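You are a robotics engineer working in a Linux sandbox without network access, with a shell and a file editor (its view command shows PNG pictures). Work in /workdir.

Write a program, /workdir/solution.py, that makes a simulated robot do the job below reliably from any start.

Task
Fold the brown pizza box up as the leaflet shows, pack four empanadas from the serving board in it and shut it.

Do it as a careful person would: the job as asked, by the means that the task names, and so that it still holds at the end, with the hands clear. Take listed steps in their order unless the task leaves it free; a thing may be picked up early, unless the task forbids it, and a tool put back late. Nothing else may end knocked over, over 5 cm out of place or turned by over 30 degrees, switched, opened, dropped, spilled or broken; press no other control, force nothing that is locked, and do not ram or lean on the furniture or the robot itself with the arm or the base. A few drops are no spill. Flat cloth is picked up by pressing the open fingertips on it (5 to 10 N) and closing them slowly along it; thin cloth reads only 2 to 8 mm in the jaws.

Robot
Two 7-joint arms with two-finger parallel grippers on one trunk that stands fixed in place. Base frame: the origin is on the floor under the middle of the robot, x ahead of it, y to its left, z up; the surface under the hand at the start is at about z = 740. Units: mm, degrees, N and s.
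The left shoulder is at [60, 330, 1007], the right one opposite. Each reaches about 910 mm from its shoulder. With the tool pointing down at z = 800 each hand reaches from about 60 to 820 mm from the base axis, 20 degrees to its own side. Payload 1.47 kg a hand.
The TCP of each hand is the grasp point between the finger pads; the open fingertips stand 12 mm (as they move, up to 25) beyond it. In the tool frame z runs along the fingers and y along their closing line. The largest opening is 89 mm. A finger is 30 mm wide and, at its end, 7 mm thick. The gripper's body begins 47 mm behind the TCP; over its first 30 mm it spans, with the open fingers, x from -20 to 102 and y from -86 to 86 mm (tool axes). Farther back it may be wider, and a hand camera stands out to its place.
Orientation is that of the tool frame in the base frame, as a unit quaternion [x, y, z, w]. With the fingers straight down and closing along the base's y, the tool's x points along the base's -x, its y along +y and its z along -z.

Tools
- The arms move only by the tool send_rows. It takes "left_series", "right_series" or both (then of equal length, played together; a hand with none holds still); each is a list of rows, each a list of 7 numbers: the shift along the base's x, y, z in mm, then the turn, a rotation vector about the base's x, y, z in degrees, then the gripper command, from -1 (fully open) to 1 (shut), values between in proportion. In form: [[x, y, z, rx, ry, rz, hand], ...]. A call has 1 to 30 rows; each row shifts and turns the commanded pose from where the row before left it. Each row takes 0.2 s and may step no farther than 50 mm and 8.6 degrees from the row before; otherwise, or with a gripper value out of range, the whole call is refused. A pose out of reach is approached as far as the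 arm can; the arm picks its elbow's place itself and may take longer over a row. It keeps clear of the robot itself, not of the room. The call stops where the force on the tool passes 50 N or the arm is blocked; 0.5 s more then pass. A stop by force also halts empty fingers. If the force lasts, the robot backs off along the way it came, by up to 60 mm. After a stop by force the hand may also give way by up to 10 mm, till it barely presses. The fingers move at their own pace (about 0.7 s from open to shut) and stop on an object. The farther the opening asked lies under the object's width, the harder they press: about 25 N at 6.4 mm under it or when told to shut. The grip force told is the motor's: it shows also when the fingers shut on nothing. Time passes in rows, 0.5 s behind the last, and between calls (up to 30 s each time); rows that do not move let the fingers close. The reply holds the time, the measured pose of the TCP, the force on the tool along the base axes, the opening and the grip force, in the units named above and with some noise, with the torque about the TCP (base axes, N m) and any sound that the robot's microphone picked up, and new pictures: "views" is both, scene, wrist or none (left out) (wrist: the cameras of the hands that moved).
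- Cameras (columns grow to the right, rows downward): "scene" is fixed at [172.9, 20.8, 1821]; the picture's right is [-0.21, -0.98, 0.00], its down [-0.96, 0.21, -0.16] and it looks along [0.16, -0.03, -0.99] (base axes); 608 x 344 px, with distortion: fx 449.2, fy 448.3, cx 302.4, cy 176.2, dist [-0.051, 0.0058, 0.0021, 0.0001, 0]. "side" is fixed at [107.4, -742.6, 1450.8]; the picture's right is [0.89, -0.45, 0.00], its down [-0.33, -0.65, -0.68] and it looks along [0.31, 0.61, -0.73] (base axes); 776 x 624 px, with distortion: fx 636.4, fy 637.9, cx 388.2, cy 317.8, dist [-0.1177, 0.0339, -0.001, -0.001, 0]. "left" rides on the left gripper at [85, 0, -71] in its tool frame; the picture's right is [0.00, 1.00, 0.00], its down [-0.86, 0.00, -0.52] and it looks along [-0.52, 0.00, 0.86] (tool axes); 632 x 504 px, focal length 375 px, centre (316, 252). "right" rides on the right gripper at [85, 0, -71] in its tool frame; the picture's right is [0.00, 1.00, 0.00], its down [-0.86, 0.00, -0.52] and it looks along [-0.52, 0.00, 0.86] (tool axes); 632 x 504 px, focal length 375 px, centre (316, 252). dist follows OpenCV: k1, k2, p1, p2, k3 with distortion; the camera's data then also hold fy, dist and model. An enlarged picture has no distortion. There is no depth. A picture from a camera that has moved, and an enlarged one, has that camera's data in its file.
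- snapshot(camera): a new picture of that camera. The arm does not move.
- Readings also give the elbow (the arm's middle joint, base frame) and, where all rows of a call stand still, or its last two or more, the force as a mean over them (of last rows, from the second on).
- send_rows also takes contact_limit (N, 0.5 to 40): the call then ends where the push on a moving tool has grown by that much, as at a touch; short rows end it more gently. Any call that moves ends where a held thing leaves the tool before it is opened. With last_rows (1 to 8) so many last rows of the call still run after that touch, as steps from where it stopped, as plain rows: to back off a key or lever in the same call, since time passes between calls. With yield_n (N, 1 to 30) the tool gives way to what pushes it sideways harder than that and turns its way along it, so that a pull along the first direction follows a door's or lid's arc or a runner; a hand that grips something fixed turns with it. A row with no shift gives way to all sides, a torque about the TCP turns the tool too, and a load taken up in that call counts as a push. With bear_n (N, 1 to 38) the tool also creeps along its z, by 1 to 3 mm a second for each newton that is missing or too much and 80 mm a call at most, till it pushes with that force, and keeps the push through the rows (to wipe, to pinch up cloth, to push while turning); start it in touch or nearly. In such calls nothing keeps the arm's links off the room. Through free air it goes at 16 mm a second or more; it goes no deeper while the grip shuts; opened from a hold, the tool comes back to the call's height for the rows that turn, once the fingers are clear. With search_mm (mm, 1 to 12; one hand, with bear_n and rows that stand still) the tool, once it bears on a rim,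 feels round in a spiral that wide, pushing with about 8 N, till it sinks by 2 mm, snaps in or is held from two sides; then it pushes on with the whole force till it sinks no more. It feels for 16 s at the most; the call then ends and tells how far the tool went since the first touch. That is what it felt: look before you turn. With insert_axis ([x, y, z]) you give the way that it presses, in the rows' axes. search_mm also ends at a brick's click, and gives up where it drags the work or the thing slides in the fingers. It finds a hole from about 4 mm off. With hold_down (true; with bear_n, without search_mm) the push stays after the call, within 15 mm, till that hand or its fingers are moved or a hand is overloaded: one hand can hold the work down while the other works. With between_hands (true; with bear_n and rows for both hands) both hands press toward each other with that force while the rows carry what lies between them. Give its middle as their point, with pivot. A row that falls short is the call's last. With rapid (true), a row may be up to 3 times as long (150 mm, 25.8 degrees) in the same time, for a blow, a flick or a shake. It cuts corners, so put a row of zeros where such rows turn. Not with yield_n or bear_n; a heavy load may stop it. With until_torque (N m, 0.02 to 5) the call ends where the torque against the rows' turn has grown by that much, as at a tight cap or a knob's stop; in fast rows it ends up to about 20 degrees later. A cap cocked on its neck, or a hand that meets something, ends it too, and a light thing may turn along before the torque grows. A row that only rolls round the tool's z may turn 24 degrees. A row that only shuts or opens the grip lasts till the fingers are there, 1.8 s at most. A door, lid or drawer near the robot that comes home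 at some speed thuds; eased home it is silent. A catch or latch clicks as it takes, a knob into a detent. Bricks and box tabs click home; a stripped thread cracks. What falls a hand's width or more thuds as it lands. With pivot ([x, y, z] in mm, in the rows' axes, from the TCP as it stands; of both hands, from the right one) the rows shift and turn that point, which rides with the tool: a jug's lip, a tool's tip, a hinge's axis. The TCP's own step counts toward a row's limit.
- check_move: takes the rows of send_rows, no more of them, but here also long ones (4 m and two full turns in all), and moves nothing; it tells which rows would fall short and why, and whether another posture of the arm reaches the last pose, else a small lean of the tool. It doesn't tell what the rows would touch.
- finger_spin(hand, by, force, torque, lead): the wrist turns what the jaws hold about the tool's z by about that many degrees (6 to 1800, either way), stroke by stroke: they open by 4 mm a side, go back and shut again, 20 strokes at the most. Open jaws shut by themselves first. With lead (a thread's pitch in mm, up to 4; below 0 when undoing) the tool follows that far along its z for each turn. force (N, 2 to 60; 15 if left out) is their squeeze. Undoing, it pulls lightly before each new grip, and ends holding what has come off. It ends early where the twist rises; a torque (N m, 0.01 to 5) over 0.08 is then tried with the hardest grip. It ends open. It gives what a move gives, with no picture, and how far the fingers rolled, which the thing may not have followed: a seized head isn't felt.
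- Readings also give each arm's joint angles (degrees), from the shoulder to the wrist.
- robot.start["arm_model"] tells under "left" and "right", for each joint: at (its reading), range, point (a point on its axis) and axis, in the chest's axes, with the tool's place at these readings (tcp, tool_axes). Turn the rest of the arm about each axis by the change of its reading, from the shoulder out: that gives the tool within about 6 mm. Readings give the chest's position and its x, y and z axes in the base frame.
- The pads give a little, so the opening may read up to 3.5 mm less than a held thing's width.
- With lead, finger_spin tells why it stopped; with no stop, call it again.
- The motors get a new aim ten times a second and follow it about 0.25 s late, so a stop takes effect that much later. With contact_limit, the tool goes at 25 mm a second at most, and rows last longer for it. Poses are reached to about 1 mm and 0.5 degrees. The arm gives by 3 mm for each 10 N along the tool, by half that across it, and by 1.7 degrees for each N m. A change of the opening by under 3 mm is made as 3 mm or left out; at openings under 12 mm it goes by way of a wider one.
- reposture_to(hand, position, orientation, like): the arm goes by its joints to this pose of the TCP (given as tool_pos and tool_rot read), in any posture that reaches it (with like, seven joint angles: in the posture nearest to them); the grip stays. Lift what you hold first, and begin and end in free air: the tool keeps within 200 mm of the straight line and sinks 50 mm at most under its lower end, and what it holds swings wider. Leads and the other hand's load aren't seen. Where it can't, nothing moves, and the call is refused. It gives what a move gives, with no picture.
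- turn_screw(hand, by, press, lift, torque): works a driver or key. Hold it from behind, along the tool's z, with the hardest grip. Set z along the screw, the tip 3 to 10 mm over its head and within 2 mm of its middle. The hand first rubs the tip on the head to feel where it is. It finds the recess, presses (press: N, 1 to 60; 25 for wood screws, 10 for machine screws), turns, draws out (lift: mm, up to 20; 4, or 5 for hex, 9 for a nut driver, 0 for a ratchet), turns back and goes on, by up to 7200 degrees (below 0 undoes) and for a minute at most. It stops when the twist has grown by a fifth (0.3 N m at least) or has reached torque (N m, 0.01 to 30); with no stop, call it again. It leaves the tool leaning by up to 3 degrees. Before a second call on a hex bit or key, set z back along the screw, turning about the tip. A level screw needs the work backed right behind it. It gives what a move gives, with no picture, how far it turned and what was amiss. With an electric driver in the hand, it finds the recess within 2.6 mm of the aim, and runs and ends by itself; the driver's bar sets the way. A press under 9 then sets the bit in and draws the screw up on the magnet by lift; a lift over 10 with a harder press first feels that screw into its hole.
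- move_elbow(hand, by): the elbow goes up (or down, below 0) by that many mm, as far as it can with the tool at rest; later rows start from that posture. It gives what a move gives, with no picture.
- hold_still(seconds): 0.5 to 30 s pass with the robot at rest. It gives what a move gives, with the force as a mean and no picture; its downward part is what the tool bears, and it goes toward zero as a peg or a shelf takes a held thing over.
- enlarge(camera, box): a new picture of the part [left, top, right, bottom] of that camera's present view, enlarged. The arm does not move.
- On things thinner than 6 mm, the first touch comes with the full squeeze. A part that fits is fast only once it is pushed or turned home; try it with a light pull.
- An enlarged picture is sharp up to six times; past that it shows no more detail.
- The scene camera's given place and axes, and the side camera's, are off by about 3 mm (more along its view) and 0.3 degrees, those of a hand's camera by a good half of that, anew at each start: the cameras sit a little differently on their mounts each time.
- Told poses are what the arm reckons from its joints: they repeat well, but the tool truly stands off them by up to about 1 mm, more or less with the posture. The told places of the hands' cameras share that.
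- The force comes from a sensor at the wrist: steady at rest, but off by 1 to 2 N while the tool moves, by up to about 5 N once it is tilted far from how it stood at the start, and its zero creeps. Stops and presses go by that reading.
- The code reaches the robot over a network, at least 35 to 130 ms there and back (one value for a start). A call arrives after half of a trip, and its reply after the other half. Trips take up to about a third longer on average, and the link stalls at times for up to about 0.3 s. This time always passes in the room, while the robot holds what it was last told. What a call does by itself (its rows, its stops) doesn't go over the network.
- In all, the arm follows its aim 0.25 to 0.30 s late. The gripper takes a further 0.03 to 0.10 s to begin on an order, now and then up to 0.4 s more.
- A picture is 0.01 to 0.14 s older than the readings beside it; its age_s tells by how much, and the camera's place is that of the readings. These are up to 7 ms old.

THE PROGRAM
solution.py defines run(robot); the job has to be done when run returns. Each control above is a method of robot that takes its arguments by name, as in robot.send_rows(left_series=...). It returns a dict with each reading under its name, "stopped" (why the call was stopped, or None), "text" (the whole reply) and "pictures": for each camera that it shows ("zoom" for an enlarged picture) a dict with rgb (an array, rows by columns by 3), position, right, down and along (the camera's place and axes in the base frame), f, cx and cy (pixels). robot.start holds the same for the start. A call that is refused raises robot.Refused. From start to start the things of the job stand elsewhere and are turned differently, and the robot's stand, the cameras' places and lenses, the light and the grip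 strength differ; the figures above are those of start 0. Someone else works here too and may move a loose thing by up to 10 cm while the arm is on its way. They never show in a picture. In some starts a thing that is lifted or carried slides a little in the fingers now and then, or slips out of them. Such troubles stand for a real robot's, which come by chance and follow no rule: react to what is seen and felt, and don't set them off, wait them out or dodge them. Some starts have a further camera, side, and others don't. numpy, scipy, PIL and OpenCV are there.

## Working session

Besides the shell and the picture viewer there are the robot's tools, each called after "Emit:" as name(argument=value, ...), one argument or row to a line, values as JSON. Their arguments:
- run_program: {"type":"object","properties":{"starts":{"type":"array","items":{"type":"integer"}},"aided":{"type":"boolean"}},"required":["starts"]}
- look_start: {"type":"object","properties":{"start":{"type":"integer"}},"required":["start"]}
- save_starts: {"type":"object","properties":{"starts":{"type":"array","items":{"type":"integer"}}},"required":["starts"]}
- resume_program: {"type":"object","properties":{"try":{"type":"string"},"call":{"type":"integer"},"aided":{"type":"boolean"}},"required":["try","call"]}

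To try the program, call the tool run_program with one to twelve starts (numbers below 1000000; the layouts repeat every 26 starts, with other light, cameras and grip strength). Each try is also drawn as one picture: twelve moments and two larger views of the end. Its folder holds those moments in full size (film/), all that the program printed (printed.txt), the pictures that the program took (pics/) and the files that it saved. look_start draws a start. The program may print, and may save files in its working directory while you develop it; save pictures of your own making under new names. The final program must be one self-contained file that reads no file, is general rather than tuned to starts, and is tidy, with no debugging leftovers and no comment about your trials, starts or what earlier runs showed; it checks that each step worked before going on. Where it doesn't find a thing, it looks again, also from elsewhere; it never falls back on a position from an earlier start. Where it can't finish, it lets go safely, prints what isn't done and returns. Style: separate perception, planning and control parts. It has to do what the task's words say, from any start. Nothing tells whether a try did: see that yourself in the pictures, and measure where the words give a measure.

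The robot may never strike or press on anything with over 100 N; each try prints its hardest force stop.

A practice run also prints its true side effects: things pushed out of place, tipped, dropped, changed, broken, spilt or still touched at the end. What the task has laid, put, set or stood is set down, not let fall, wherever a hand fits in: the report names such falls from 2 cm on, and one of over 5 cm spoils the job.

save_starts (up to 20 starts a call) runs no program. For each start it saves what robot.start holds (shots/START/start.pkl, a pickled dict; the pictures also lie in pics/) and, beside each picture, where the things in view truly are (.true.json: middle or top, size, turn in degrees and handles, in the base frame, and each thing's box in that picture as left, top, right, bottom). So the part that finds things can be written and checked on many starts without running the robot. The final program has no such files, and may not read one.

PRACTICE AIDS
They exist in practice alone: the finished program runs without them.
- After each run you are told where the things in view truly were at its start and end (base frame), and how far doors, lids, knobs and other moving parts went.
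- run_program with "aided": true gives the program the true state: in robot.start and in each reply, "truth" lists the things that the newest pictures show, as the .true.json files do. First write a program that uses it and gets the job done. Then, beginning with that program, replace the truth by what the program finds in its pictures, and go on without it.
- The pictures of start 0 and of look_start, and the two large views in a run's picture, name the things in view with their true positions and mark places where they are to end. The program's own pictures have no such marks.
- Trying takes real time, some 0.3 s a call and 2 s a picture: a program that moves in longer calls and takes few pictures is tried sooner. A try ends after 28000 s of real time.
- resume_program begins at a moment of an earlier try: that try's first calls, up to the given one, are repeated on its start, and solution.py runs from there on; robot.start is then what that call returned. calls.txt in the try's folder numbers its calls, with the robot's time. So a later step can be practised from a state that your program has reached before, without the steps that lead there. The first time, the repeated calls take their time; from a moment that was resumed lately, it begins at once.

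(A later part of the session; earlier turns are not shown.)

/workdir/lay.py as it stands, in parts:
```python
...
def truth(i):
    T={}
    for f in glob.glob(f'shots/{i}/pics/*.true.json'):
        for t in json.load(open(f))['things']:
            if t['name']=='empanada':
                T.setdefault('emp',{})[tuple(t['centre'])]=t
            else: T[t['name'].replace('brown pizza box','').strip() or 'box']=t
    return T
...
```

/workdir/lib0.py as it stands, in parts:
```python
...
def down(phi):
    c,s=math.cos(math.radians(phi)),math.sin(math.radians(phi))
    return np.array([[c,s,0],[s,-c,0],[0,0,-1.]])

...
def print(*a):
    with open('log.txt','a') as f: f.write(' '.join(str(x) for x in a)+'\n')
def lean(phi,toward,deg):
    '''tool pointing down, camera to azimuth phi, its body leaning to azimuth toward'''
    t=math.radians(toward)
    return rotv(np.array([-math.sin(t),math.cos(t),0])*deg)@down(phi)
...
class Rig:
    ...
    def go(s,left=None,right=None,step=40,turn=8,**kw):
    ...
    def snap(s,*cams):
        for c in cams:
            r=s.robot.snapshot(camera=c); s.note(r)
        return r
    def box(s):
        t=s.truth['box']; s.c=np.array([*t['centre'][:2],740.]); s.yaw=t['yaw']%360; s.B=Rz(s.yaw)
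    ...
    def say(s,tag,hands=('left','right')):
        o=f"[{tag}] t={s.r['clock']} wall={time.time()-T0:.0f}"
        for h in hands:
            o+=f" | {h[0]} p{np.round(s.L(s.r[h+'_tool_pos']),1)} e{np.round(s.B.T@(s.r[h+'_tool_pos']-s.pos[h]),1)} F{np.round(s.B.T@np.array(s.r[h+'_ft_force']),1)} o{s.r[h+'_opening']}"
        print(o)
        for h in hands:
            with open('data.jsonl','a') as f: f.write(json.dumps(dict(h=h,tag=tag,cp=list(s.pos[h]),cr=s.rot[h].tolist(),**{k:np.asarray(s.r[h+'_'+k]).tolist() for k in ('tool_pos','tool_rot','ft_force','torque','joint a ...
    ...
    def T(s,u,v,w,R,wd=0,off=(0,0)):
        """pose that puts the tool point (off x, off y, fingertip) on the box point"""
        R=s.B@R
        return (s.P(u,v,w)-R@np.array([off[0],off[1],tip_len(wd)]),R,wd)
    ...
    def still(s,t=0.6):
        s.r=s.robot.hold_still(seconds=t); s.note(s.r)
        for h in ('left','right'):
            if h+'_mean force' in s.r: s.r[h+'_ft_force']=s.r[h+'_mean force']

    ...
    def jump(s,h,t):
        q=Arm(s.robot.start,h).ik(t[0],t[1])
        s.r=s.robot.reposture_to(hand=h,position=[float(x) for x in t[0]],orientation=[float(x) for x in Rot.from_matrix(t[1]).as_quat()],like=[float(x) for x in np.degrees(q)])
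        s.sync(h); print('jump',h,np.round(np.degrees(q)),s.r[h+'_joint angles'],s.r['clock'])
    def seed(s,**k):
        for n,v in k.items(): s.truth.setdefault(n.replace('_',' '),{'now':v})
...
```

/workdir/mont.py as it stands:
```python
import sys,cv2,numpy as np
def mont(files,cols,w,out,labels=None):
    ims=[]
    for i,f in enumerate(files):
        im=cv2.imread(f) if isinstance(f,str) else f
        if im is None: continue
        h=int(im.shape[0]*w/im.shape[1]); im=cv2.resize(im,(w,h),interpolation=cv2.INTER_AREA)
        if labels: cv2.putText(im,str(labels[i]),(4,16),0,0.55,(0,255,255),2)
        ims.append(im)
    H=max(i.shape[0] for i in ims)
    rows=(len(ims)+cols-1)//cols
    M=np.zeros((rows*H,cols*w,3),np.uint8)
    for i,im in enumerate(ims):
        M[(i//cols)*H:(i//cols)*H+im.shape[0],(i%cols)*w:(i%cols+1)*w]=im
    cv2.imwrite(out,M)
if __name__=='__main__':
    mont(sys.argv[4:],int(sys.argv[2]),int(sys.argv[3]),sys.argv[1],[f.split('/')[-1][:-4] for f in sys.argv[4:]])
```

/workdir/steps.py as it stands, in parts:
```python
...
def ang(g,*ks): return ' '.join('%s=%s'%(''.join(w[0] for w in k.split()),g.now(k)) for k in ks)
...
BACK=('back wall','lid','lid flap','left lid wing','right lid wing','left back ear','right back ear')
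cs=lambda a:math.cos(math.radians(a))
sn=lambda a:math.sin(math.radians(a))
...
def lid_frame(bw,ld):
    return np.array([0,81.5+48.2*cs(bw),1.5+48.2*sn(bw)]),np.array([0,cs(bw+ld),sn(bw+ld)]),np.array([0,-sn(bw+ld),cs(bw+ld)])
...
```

```bash
cd /workdir && cat runs/034_start15/log.txt | cut -c1-220; grep -n . runs/034_start15/calls.txt | tail -22 | tr '\n' ';'; python3 - <<'E'
import glob,cv2
from mont import mont
fs=sorted(glob.glob('runs/034_start15/pics/*left.png'))[-3:]+sorted(glob.glob('runs/034_start15/pics/*s[ci]*.png'))[-2:]
mont(fs,3,450,'my/m.png',[f.split('/')[-1][:-4] for f in fs])
E
```

```text
jump left [ 23.   8.   0. 119.   0.  53.  61.] [23.4, 7.6, 0.0, 119.2, 0.0, 53.2, 61.3] 417.0
jump right [-31.   1.   0. 112.  -0.  66. -37.] [-19.6, 1.4, -11.6, 112.6, 0.5, 65.9, -37.3] 419.8
0 ask 49 open 48.8 grip 0.1 [-0.1, -0.3, 0.3]
0 ask 46 open 46.0 grip 0.8 [-0.4, 0.2, 0.1]
0 ask 43 open 44.0 grip 3.9 [0.0, -0.2, 0.4]
lifted 44.0 3.8 [-0.24  0.13 -0.85]
[down] t=436.5 wall=58 | l p[-53.9 -22.1  29.8] e[ 0.1  0.9 -0.5] F[ 0.3  0.4 -0.5] o44.0
[430.0, -180.0, 741.0] [(array([-55., -21.,  17.]), -174.0, 0)]
1 ask 50 open 50.0 grip 0.2 [-0.4, -0.2, 0.1]
1 ask 47 open 46.8 grip 0.1 [-0.4, 0.0, 0.4]
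1 ask 44 open 45.2 grip 1.7 [-0.6, 0.0, 0.5]
1 ask 41 open 43.2 grip 6.8 [-0.4, -0.2, 0.8]
lifted 43.2 6.5 [-0.12  0.07 -1.65]
[down] t=458.6 wall=118 | l p[ 53.2 -21.5  29.5] e[-0.8  1.5 -0.8] F[ 0.8 -0.1  0.8] o43.6
[430.0, -180.0, 741.0] [(array([-55., -21.,  17.]), -174.0, 0), (array([ 53., -22.,  17.]), -174.0, 0)]
2 ask 51 open 50.8 grip 0.0 [-0.4, -0.3, 0.3]
2 ask 48 open 48.0 grip 0.2 [-0.5, -0.1, 0.3]
2 ask 45 open 45.6 grip 0.8 [-0.4, -0.1, 0.4]
2 ask 42 open 44.0 grip 5.0 [-0.4, -0.2, 0.9]
2 ask 39 open 43.2 grip 8.5 [-0.4, -0.3, 0.9]
lifted 42.8 9.0 [ 0.31 -0.02 -1.48]
[down] t=482.7 wall=179 | l p[-55.3  39.7  29.7] e[-1.3  0.7 -0.6] F[0.3 0.6 0.3] o43.2
[430.0, -180.0, 741.0] [(array([-55., -24.,  17.]), -174.0, 0), (array([ 53., -22.,  17.]), -174.0, 0), (array([-54.,  40.,  17.]), -175.0, 0)]
3 ask 0 open 34.4 grip 19.7 [-1.7, -0.2, 3.8]
lifted 30.4 19.4 [ 0.88 -0.02 -4.15]
[down] t=503.1 wall=233 | l p[53.3 40.1 30.3] e[-0.7  1.1  0. ] F[0.4 0.5 1.5] o30.4
[430.0, -180.0, 741.0] [(array([-55., -24.,  17.]), -174.0, 0), (array([ 54., -25.,  17.]), -175.0, 0), (array([-54.,  40.,  17.]), -175.0, 0), (array([54., 41., 17.]), -175.0, 0)]
297:297 477.3 s snapshot;298:298 480.4 s send_rows;299:299 482.7 s send_rows;300:300 485.1 s send_rows;301:301 485.3 s snapshot;302:302 485.4 s snapshot;303:303 489.1 s send_rows;304:304 490.7 s send_rows;305:305 492.3 s send_rows;306:306 493.6 s hold_still;307:307 495.2 s send_rows;308:308 496.4 s hold_still;309:309 496.6 s snapshot;310:310 500.8 s send_rows;311:311 503.1 s send_rows;312:312 505.7 s send_rows;313:313 505.9 s snapshot;314:314 506.0 s snapshot;315:315 508.8 s send_rows;316:316 508.9 s snapshot;317:317 509.1 s snapshot;318:318 509.2 s snapshot;
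```

View /workdir/my/m.png

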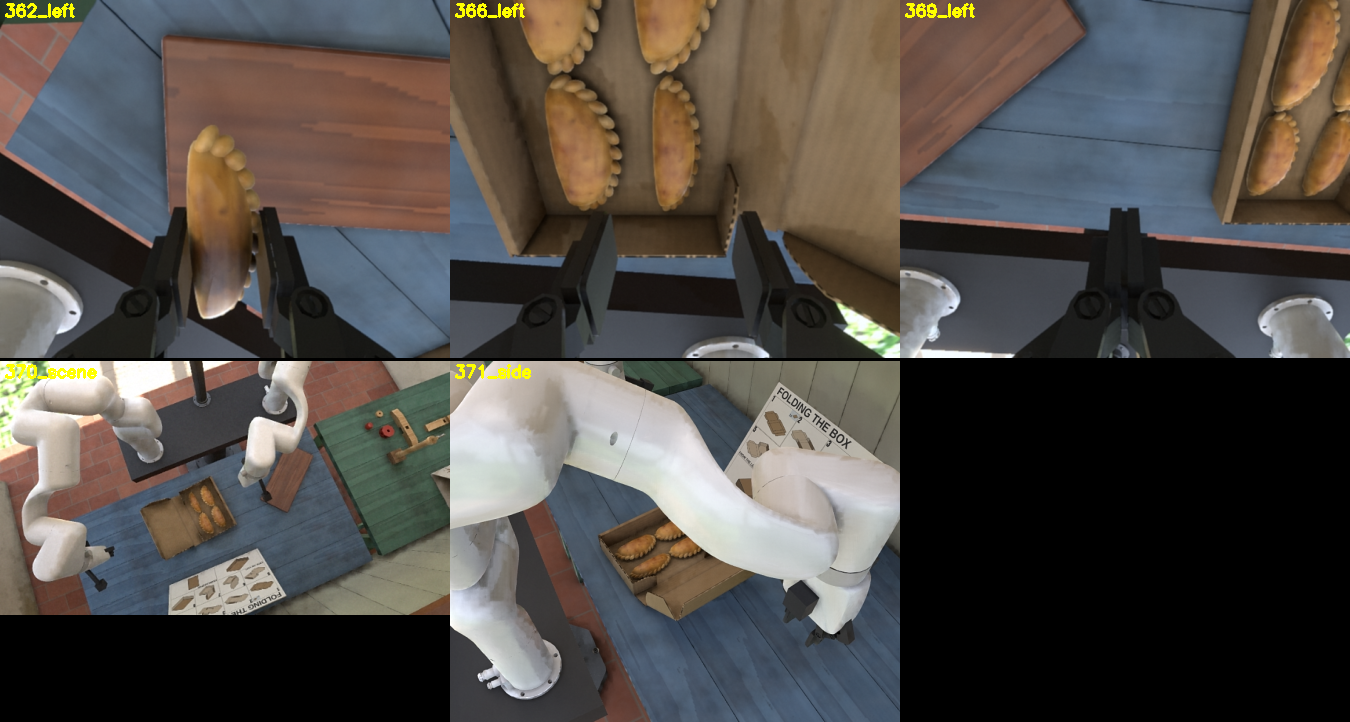

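```bash
cd /workdir
cat > e28.py <<'E'
def run(robot):
    g=Rig(robot); g.snap('scene','side'); g.box(); g.seed(lid=16.6,back_wall=25.7,lid_flap=50); K=BACK[:5]
    ur,ul=25,-25
    def push(bw,ld,r,sink=0,ln=15):
        H,a,m=lid_frame(bw,ld)
        p=H+153.1*a-1.5*m-25*np.array([0,cs(75),sn(75)]) if bw+ld<75 else H+r*a+(sink-1.5)*m
        return g.T(ur,p[1],p[2],lean(90,90,ln),0,(-15,0))
    def guide(v,w): return g.T(ul,v,w,lean(270,270,12),0,(-15,0))
    g.jump('left',guide(-190,150)); g.jump('right',(push(26,17,0)[0]+g.B@np.array([0,60,70]),push(26,17,0)[1]))
    t=push(26,17,0); g.go(right=[(t[0]+g.B@np.array([0,15,0]),t[1],0,4)]); g.go(right=[t],step=8)
    def way(s0,s1,n): return [push(26+66*s,17+13*s,128-max(0,s-0.55)*60) for s in np.linspace(s0,s1,n)]
    g.go(right=way(0.05,0.5,10)); g.say('up '+ang(g,*K),['right'])
    g.go(right=way(0.55,1,10)); g.snap('left'); g.say('wall '+ang(g,*K),['right'])
    g.go(right=[push(92,30+20*s,101-20*s,s) for s in np.linspace(0.2,1,5)]); g.snap('left'); g.say('wings '+ang(g,*K),['right'])
    g.go(right=[push(92,50+15*s,81-11*s,1+s) for s in np.linspace(0.2,1,5)]); g.snap('side','left'); g.say('low '+ang(g,*K),['right']); print(g.truth['box']['centre'],g.calls)
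    H,a,m=lid_frame(91,65); C=H+153.1*a
    tip=lambda e:C+40*np.array([0,-cs(e),-sn(e)])
    g.go(left=[guide(tip(26)[1]-15,tip(26)[2]-12)])
    g.go(left=[guide(tip(e)[1]+1,tip(e)[2]-12) for e in np.linspace(26,80,10)]); g.snap('left'); g.say('flap '+ang(g,*K)); print(g.truth['box']['centre'])
    g.go(left=[(*guide(-64,58),5)],right=[(*push(91,76,70,3,8),5)]); g.snap('left'); g.say('in '+ang(g,*K)); print(g.truth['box']['centre'])
    g.go(left=[(*guide(-70,58),5)],right=[(*push(91,83,70,4,2),5)]); g.snap('side','left'); g.say('in '+ang(g,*K))
    g.go(left=[guide(-90,62),guide(-90,110),g.T(ul,-55,90,lean(270,270,12))],step=15); g.say('left off '+ang(g,*K))
    g.go(left=[(*g.T(ul,-55,62,lean(270,270,12)),5),(*g.T(ul,-55,50,lean(270,270,12)),6)]); g.snap('left'); g.say('press '+ang(g,*K))
    g.go(left=[g.T(ul,-55,90,lean(270,270,12)),guide(-150,180)],right=[g.T(ur,30,100,down(90)),g.T(ur,250,200,down(90))],step=20); g.snap('scene','side','left'); g.say('free '+ang(g,*K))
    for i in range(2): g.still(10); g.snap('left'); g.say('later '+ang(g,*K))
E
cat lib0.py steps.py e28.py > solution.py
```

```text
(no output)
```

Emit:
resume_program(
  try="runs/034_start15",
  call=318,
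  aided=true,
)

```text
start 15: the program ran to its end; ended at 567 s after 33 calls; force stops 0; side effects: emp broken; picture: runs/035_start15/film.png
truly, at the start (base frame, mm): brown pizza box middle [424.0, -174.0, 741.0], turned -175.0 degrees; empanada middle [411.0, 253.0, 766.0], turned -144.0 degrees; brown pizza box inside top [424.0, -176.0, 743.0], turned -175.0 degrees; empanada middle [355.0, 305.0, 766.0], turned -135.0 degrees; empanada middle [455.0, 190.0, 766.0], turned -137.0 degrees; empanada middle [508.0, 136.0, 766.0], turned -142.0 degrees; brown pizza box left side middle [569.0, -161.0, 741.0], turned to 0.0 degrees (shut 90.0, open 0.0); brown pizza box back wall middle [434.0, -279.0, 741.0], turned to -0.0 degrees (shut 90.0, open 0.0); brown pizza box left back ear middle [578.0, -266.0, 741.0], turned to 0.0 degrees (shut 90.0, open 0.0); brown pizza box front wall middle [415.0, -68.0, 741.0], turned to -0.0 degrees (shut 90.0, open 0.0); brown pizza box left front ear middle [560.0, -54.0, 741.0], turned to -0.0 degrees (shut 90.0, open 0.0); brown pizza box wall top middle [412.0, -41.0, 741.0], turned to -0.0 degrees (shut 90.0, open 0.0); serving board middle [431.0, 223.0, 746.0], turned -139.0 degrees; brown pizza box inner wall middle [410.0, -15.0, 741.0], turned to -0.0 degrees (shut 90.0, open 0.0); brown pizza box lid middle [442.0, -379.0, 741.0], turned to 0.0 degrees (shut 90.0, open 0.0); brown pizza box right side middle [279.0, -187.0, 741.0], turned to 0.0 degrees (shut 90.0, open 0.0)
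truly, at the end (base frame, mm): brown pizza box middle [431.0, -180.0, 741.0], turned -175.0 degrees; brown pizza box inside top [431.0, -182.0, 743.0], turned -175.0 degrees; brown pizza box wall top middle [423.0, -102.0, 790.0], turned to 81.3 degrees (shut 90.0, open 0.0); brown pizza box front wall middle [423.0, -99.0, 766.0], turned to 89.5 degrees (shut 90.0, open 0.0); brown pizza box inner wall middle [424.0, -106.0, 767.0], turned to 97.8 degrees (shut 90.0, open 0.0); brown pizza box lid flap middle [424.0, -110.0, 767.0], turned to 86.0 degrees (shut 90.0, open 0.0); brown pizza box lid middle [431.0, -187.0, 788.0], turned to 93.7 degrees (shut 90.0, open 0.0); brown pizza box back wall middle [438.0, -262.0, 766.0], turned to 87.5 degrees (shut 90.0, open 0.0); brown pizza box left lid wing middle [547.0, -174.0, 769.0], turned to 90.9 degrees (shut 90.0, open 0.0); brown pizza box left side middle [552.0, -169.0, 766.0], turned to 89.4 degrees (shut 90.0, open 0.0); brown pizza box right back ear middle [344.0, -267.0, 766.0], turned to 89.5 degrees (shut 90.0, open 0.0); brown pizza box right lid wing middle [315.0, -195.0, 769.0], turned to 90.5 degrees (shut 90.0, open 0.0); brown pizza box right side middle [310.0, -191.0, 766.0], turned to 89.4 degrees (shut 90.0, open 0.0); serving board middle [431.0, 222.0, 746.0], turned -139.0 degrees; leaflet middle [773.0, -250.0, 873.0], turned -90.0 degrees
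truly, parts that move: brown pizza box left side turns from 90 (shut) to 0 (open) degrees: 0 at the start, 0 to 89.4 on the way, 89.4 at the end; brown pizza box back wall turns from 90 (shut) to 0 (open) degrees: -0 at the start, -0 to 90.5 on the way, 87.5 at the end; brown pizza box left back ear turns from 90 (shut) to 0 (open) degrees: 0 at the start, 0 to 90 on the way, 90 at the end; brown pizza box front wall turns from 90 (shut) to 0 (open) degrees: -0 at the start, -0 to 89.5 on the way, 89.5 at the end; brown pizza box left front ear turns from 90 (shut) to 0 (open) degrees: -0 at the start, -0 to -0 on the way, -0 at the end; brown pizza box wall top turns from 90 (shut) to 0 (open) degrees: -0 at the start, -0 to 81.3 on the way, 81.3 at the end; brown pizza box inner wall turns from 90 (shut) to 0 (open) degrees: -0 at the start, -0 to 97.8 on the way, 97.8 at the end; brown pizza box lid turns from 90 (shut) to 0 (open) degrees: 0 at the start, 0 to 93.7 on the way, 93.7 at the end
```

```bash
cd /workdir && ls && cat lib0.py
```

```text
crop.py
e1.py
e10.py
e11.py
e12.py
e13.py
e14.py
e15.py
e16.py
e17.py
e18.py
e19.py
e2.py
e20.py
e21.py
e22.py
e23.py
e24.py
e25.py
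e26.py
e27.py
e28.py
e3.py
e4.py
e5.py
e6.py
e7.py
e8.py
e9.py
fitk.py
geo.py
kin.py
lay.py
lib0.py
mont.py
my
pics
rect.py
runs
shots
solution.py
start0
steps.py
steps_onehand.py
summ.py
import json, math, time
import numpy as np, cv2
from scipy.spatial.transform import Rotation as Rot

def rotv(v): return Rot.from_rotvec(np.radians(v)).as_matrix()
def rvec(R): return np.degrees(Rot.from_matrix(R).as_rotvec())
def unit(v): v=np.asarray(v,float); return v/np.linalg.norm(v)
def Rz(a): return rotv([0,0,a])
def tip_len(w): return 59.1+55*math.sqrt(1-((w/2-9)/55)**2)+61-150
def grip_cmd(w): return float(np.clip(1-2*w/88.9,-1,1))
def down(phi):
    c,s=math.cos(math.radians(phi)),math.sin(math.radians(phi))
    return np.array([[c,s,0],[s,-c,0],[0,0,-1.]])

np.set_printoptions(suppress=True,linewidth=200)
def print(*a):
    with open('log.txt','a') as f: f.write(' '.join(str(x) for x in a)+'\n')
def lean(phi,toward,deg):
    '''tool pointing down, camera to azimuth phi, its body leaning to azimuth toward'''
    t=math.radians(toward)
    return rotv(np.array([-math.sin(t),math.cos(t),0])*deg)@down(phi)
T0=time.time()
class Arm:
    def __init__(s,start,h):
        m=start['arm_model'][h]; C=np.array(start['chest axes']).T; o=np.array(start['chest position'])
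        s.at=np.radians(m['at']); s.lo,s.hi=np.radians(m['range']).T
        s.pt=np.array(m['point'])@C.T+o; s.ax=np.array(m['axis'])@C.T; s.ax/=np.linalg.norm(s.ax,axis=1)[:,None]
        s.tcp=C@m['tcp']+o; s.R=C@np.array(m['tool_axes']).T
    def fk(s,q):
        R=np.eye(3); t=np.zeros(3); P=[];A=[]
        for p,a,d in zip(s.pt,s.ax,q-s.at):
            P.append(R@p+t); A.append(R@a)
            K=np.array([[0,-a[2],a[1]],[a[2],0,-a[0]],[-a[1],a[0],0]]); Q=np.eye(3)+math.sin(d)*K+(1-math.cos(d))*K@K
            t=t+R@(p-Q@p); R=R@Q
        p=R@s.tcp+t; P=np.array(P); A=np.array(A)
        return p,R@s.R,P,np.vstack([np.cross(A,p-P).T,A.T])
    def ik(s,p,R,seed=None):
        """elbow-up posture (third joint at 0); returns q (rad) or None"""
        if seed is None:
            d=p-R[:,2]*200-s.pt[0]; az=math.atan2(d[1],d[0])*s.ax[0][2]
            q=np.array([az,0.3,0,1.9,0,0.9,0]); Q=s.fk(q)[1]; x=Q.T@R[:,0]; q[6]=math.atan2(x[1],x[0])*np.sign(s.ax[6]@s.R[:,2])
        else: q=np.array(seed,float)
        k=[0,1,3,4,5,6]
        for _ in range(40):
            P,Q,_,J=s.fk(q); e=np.r_[(p-P)/300,Rot.from_matrix(R@Q.T).as_rotvec()]
            if np.abs(e).max()<2e-3:
                q[6]=(q[6]+math.pi)%(2*math.pi)-math.pi; return q
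            J=J[:,k]; J[:3]/=300; d=J.T@np.linalg.solve(J@J.T+1e-3*np.eye(6),e); q[k]+=d*min(1,0.5/np.abs(d).max())
class Rig:
    def __init__(s,robot):
        s.robot=robot; s.plan={}; s.calls=0; s.r=robot.start; s.pos={}; s.rot={}; s.w={}; s.truth={}
        for h in ('left','right'):
            s.sync(h); s.w[h]=s.r[h+'_opening']
        s.c=np.zeros(3); s.B=np.eye(3); s.note(robot.start)
    def note(s,r):
        for t in r.get('truth',[]) or []:
            s.truth[t['name'].replace('brown pizza box','').strip() or 'box']=t
    def sync(s,h):
        s.pos[h]=np.array(s.r[h+'_tool_pos'],float); s.rot[h]=Rot.from_quat(s.r[h+'_tool_rot']).as_matrix()
    def rows(s,h,way,step=40,turn=8):
        p,R,w=s.pos[h],s.rot[h],s.w[h]; out=[]; s.plan[h]=[]
        for t in way:
            q,Q,g=t[:3]
            q=p if q is None else np.asarray(q,float); Q=R if Q is None else Q; g=w if g is None else g
            rv=rvec(Q@R.T); n=max(1,int(math.ceil(max(np.linalg.norm(q-p)/step,np.linalg.norm(rv)/turn))),t[3] if len(t)>3 else 1)
            for i in range(n): out.append([*((q-p)/n),*(rv/n),grip_cmd(w+(g-w)*(i+1)/n)]); s.plan[h].append((p+(q-p)*(i+1)/n,rotv(rv*(i+1)/n)@R,w+(g-w)*(i+1)/n))
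            p,R,w=q,Q,g
        return out,(p,R,w)
    def go(s,left=None,right=None,step=40,turn=8,**kw):
        ser={};end={}
        for h,way in (('left',left),('right',right)):
            if way: ser[h],end[h]=s.rows(h,way,step,turn)
        n=max(len(v) for v in ser.values())
        for h in ser: ser[h]+= [[0]*6+[ser[h][-1][6]]]*(n-len(ser[h]))
        for i in range(0,n,30):
            t0=time.time()
            s.r=s.robot.send_rows(**{h+'_series':[[float(x) for x in row] for row in v[i:i+30]] for h,v in ser.items()},**kw)
            s.note(s.r); s.calls+=1
            for l in s.r['text'].split('\n'):
                if any(k in l for k in ('click','thud','sound','heard','crack','short')): print('  >>',l[:160])
            if 'out of reach' in s.r['text']: raise RuntimeError('reach')
            if s.r['stopped']:
                'as much as was asked' in s.r['stopped'] or print('STOP',s.r['stopped'][:130])
                for h in ser: s.sync(h); s.w[h]=end[h][2]
                if 'held thing left' in s.r['stopped']:
                    k=i+int(s.r['stopped'].split('row ')[1].split()[0])-1
                    rest={h:s.plan[h][k+1:] or s.plan[h][-1:] for h in ser}
                    for h in ser: s.w[h]=rest[h][0][2]
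                    return s.go(**rest,**kw)
                return s.r
        for h in ser:
            s.pos[h],s.rot[h],s.w[h]=end[h]
            if 'bear_n' in kw: s.sync(h)
        return s.r
    def snap(s,*cams):
        for c in cams:
            r=s.robot.snapshot(camera=c); s.note(r)
        return r
    def box(s):
        t=s.truth['box']; s.c=np.array([*t['centre'][:2],740.]); s.yaw=t['yaw']%360; s.B=Rz(s.yaw)
    def P(s,u,v,w): return s.c+s.B@np.array([u,v,w],float)
    def L(s,p): return s.B.T@(np.asarray(p)-s.c)
    def say(s,tag,hands=('left','right')):
        o=f"[{tag}] t={s.r['clock']} wall={time.time()-T0:.0f}"
        for h in hands:
            o+=f" | {h[0]} p{np.round(s.L(s.r[h+'_tool_pos']),1)} e{np.round(s.B.T@(s.r[h+'_tool_pos']-s.pos[h]),1)} F{np.round(s.B.T@np.array(s.r[h+'_ft_force']),1)} o{s.r[h+'_opening']}"
        print(o)
        for h in hands:
            with open('data.jsonl','a') as f: f.write(json.dumps(dict(h=h,tag=tag,cp=list(s.pos[h]),cr=s.rot[h].tolist(),**{k:np.asarray(s.r[h+'_'+k]).tolist() for k in ('tool_pos','tool_rot','ft_force','torque','joint angles')}))+'\n')
    def angles(s):
        b=s.truth['box']
        print('   ',b['centre'],b['yaw'],b['tilt'],{k:t['now'] for k,t in s.truth.items() if 'now' in t and abs(t['now'])>0.5})
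    def zoom(s,cam,p,half=120):
        c=s.cam(cam); d=np.asarray(p)-c['position']; z=d@c['along']
        x=c['cx']+c['f']*(d@c['right'])/z; y=c['cy']+c['f']*(d@c['down'])/z; k=half*c['f']/z
        H,W=c['rgb'].shape[:2]
        r=s.robot.enlarge(camera=cam,box=[int(max(0,x-k)),int(max(0,y-k*H/W)),int(min(W,x+k)),int(min(H,y+k*H/W))]); s.note(r); return r

    def T(s,u,v,w,R,wd=0,off=(0,0)):
        """pose that puts the tool point (off x, off y, fingertip) on the box point"""
        R=s.B@R
        return (s.P(u,v,w)-R@np.array([off[0],off[1],tip_len(wd)]),R,wd)
    def press(s,h,n):
        r=s.go(**{h:[(None,None,None,6)]},bear_n=n,hold_down=True); return r
    def still(s,t=0.6):
        s.r=s.robot.hold_still(seconds=t); s.note(s.r)
        for h in ('left','right'):
            if h+'_mean force' in s.r: s.r[h+'_ft_force']=s.r[h+'_mean force']

    def F(s,h): return s.B.T@np.array(s.r[h+'_ft_force'])
    def shift(s,h,d,step=40,**kw):
        return s.go(**{h:[(s.pos[h]+s.B@np.array(d,float),None,None)]},step=step,**kw)
    def fix(s,h,t):
        s.sync(h); return s.go(**{h:[t]})
    def touch(s,h,d,n=2,step=0.35):
        return s.shift(h,d,step,contact_limit=n)

    def cam(s,name):
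        if not hasattr(s,'cams'): s.cams=dict(s.robot.start.get('pictures') or {})
        if name not in s.cams: s.cams[name]=s.snap(name)['pictures'][name]
        return s.cams[name]
    def inward(s,h):
        d=SH[h]-s.pos[h]; d[2]=0; return unit(d)
    def hold(s,h,u,v,R,n=30,w=3,wd=88.9,via=90):
        low=min((R@np.array([x,y,0]))[2] for x in (-14,14) for y in (-6-wd/2,6+wd/2))
        s.sync(h); s.go(**{h:[s.T(u,v,via,R,wd)]}); s.go(**{h:[s.T(u,v,w+4-low,R,wd)]})
        p=s.pos[h]+[0,0,-4]; q=p+np.array([0,0,-0.5*n])+s.inward(h)*0.17*n
        s.go(**{h:[(p+[0,0,-1],None,None,4),(q,None,None,5)]}); keep=s.pos[h]
        s.go(**{h:[(None,None,None,5)]},bear_n=float(n),hold_down=True); s.pos[h]=keep
        s.free=getattr(s,'free',{}); s.free[h]=p; s.say('held',[h]); s.box()
    def unhold(s,h,up=90,then=()):
        s.go(**{h:[(s.free[h]+[0,0,2],None,None,3),(s.free[h]+[0,0,up],None,None),*then]}); s.sync(h)
    def jump(s,h,t):
        q=Arm(s.robot.start,h).ik(t[0],t[1])
        s.r=s.robot.reposture_to(hand=h,position=[float(x) for x in t[0]],orientation=[float(x) for x in Rot.from_matrix(t[1]).as_quat()],like=[float(x) for x in np.degrees(q)])
        s.sync(h); print('jump',h,np.round(np.degrees(q)),s.r[h+'_joint angles'],s.r['clock'])
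    def seed(s,**k):
        for n,v in k.items(): s.truth.setdefault(n.replace('_',' '),{'now':v})
    def now(s,k): return s.truth[k]['now'] if k in s.truth else None
SH={'left':np.array([60,330,1007.]),'right':np.array([60,-330,1007.])}
```

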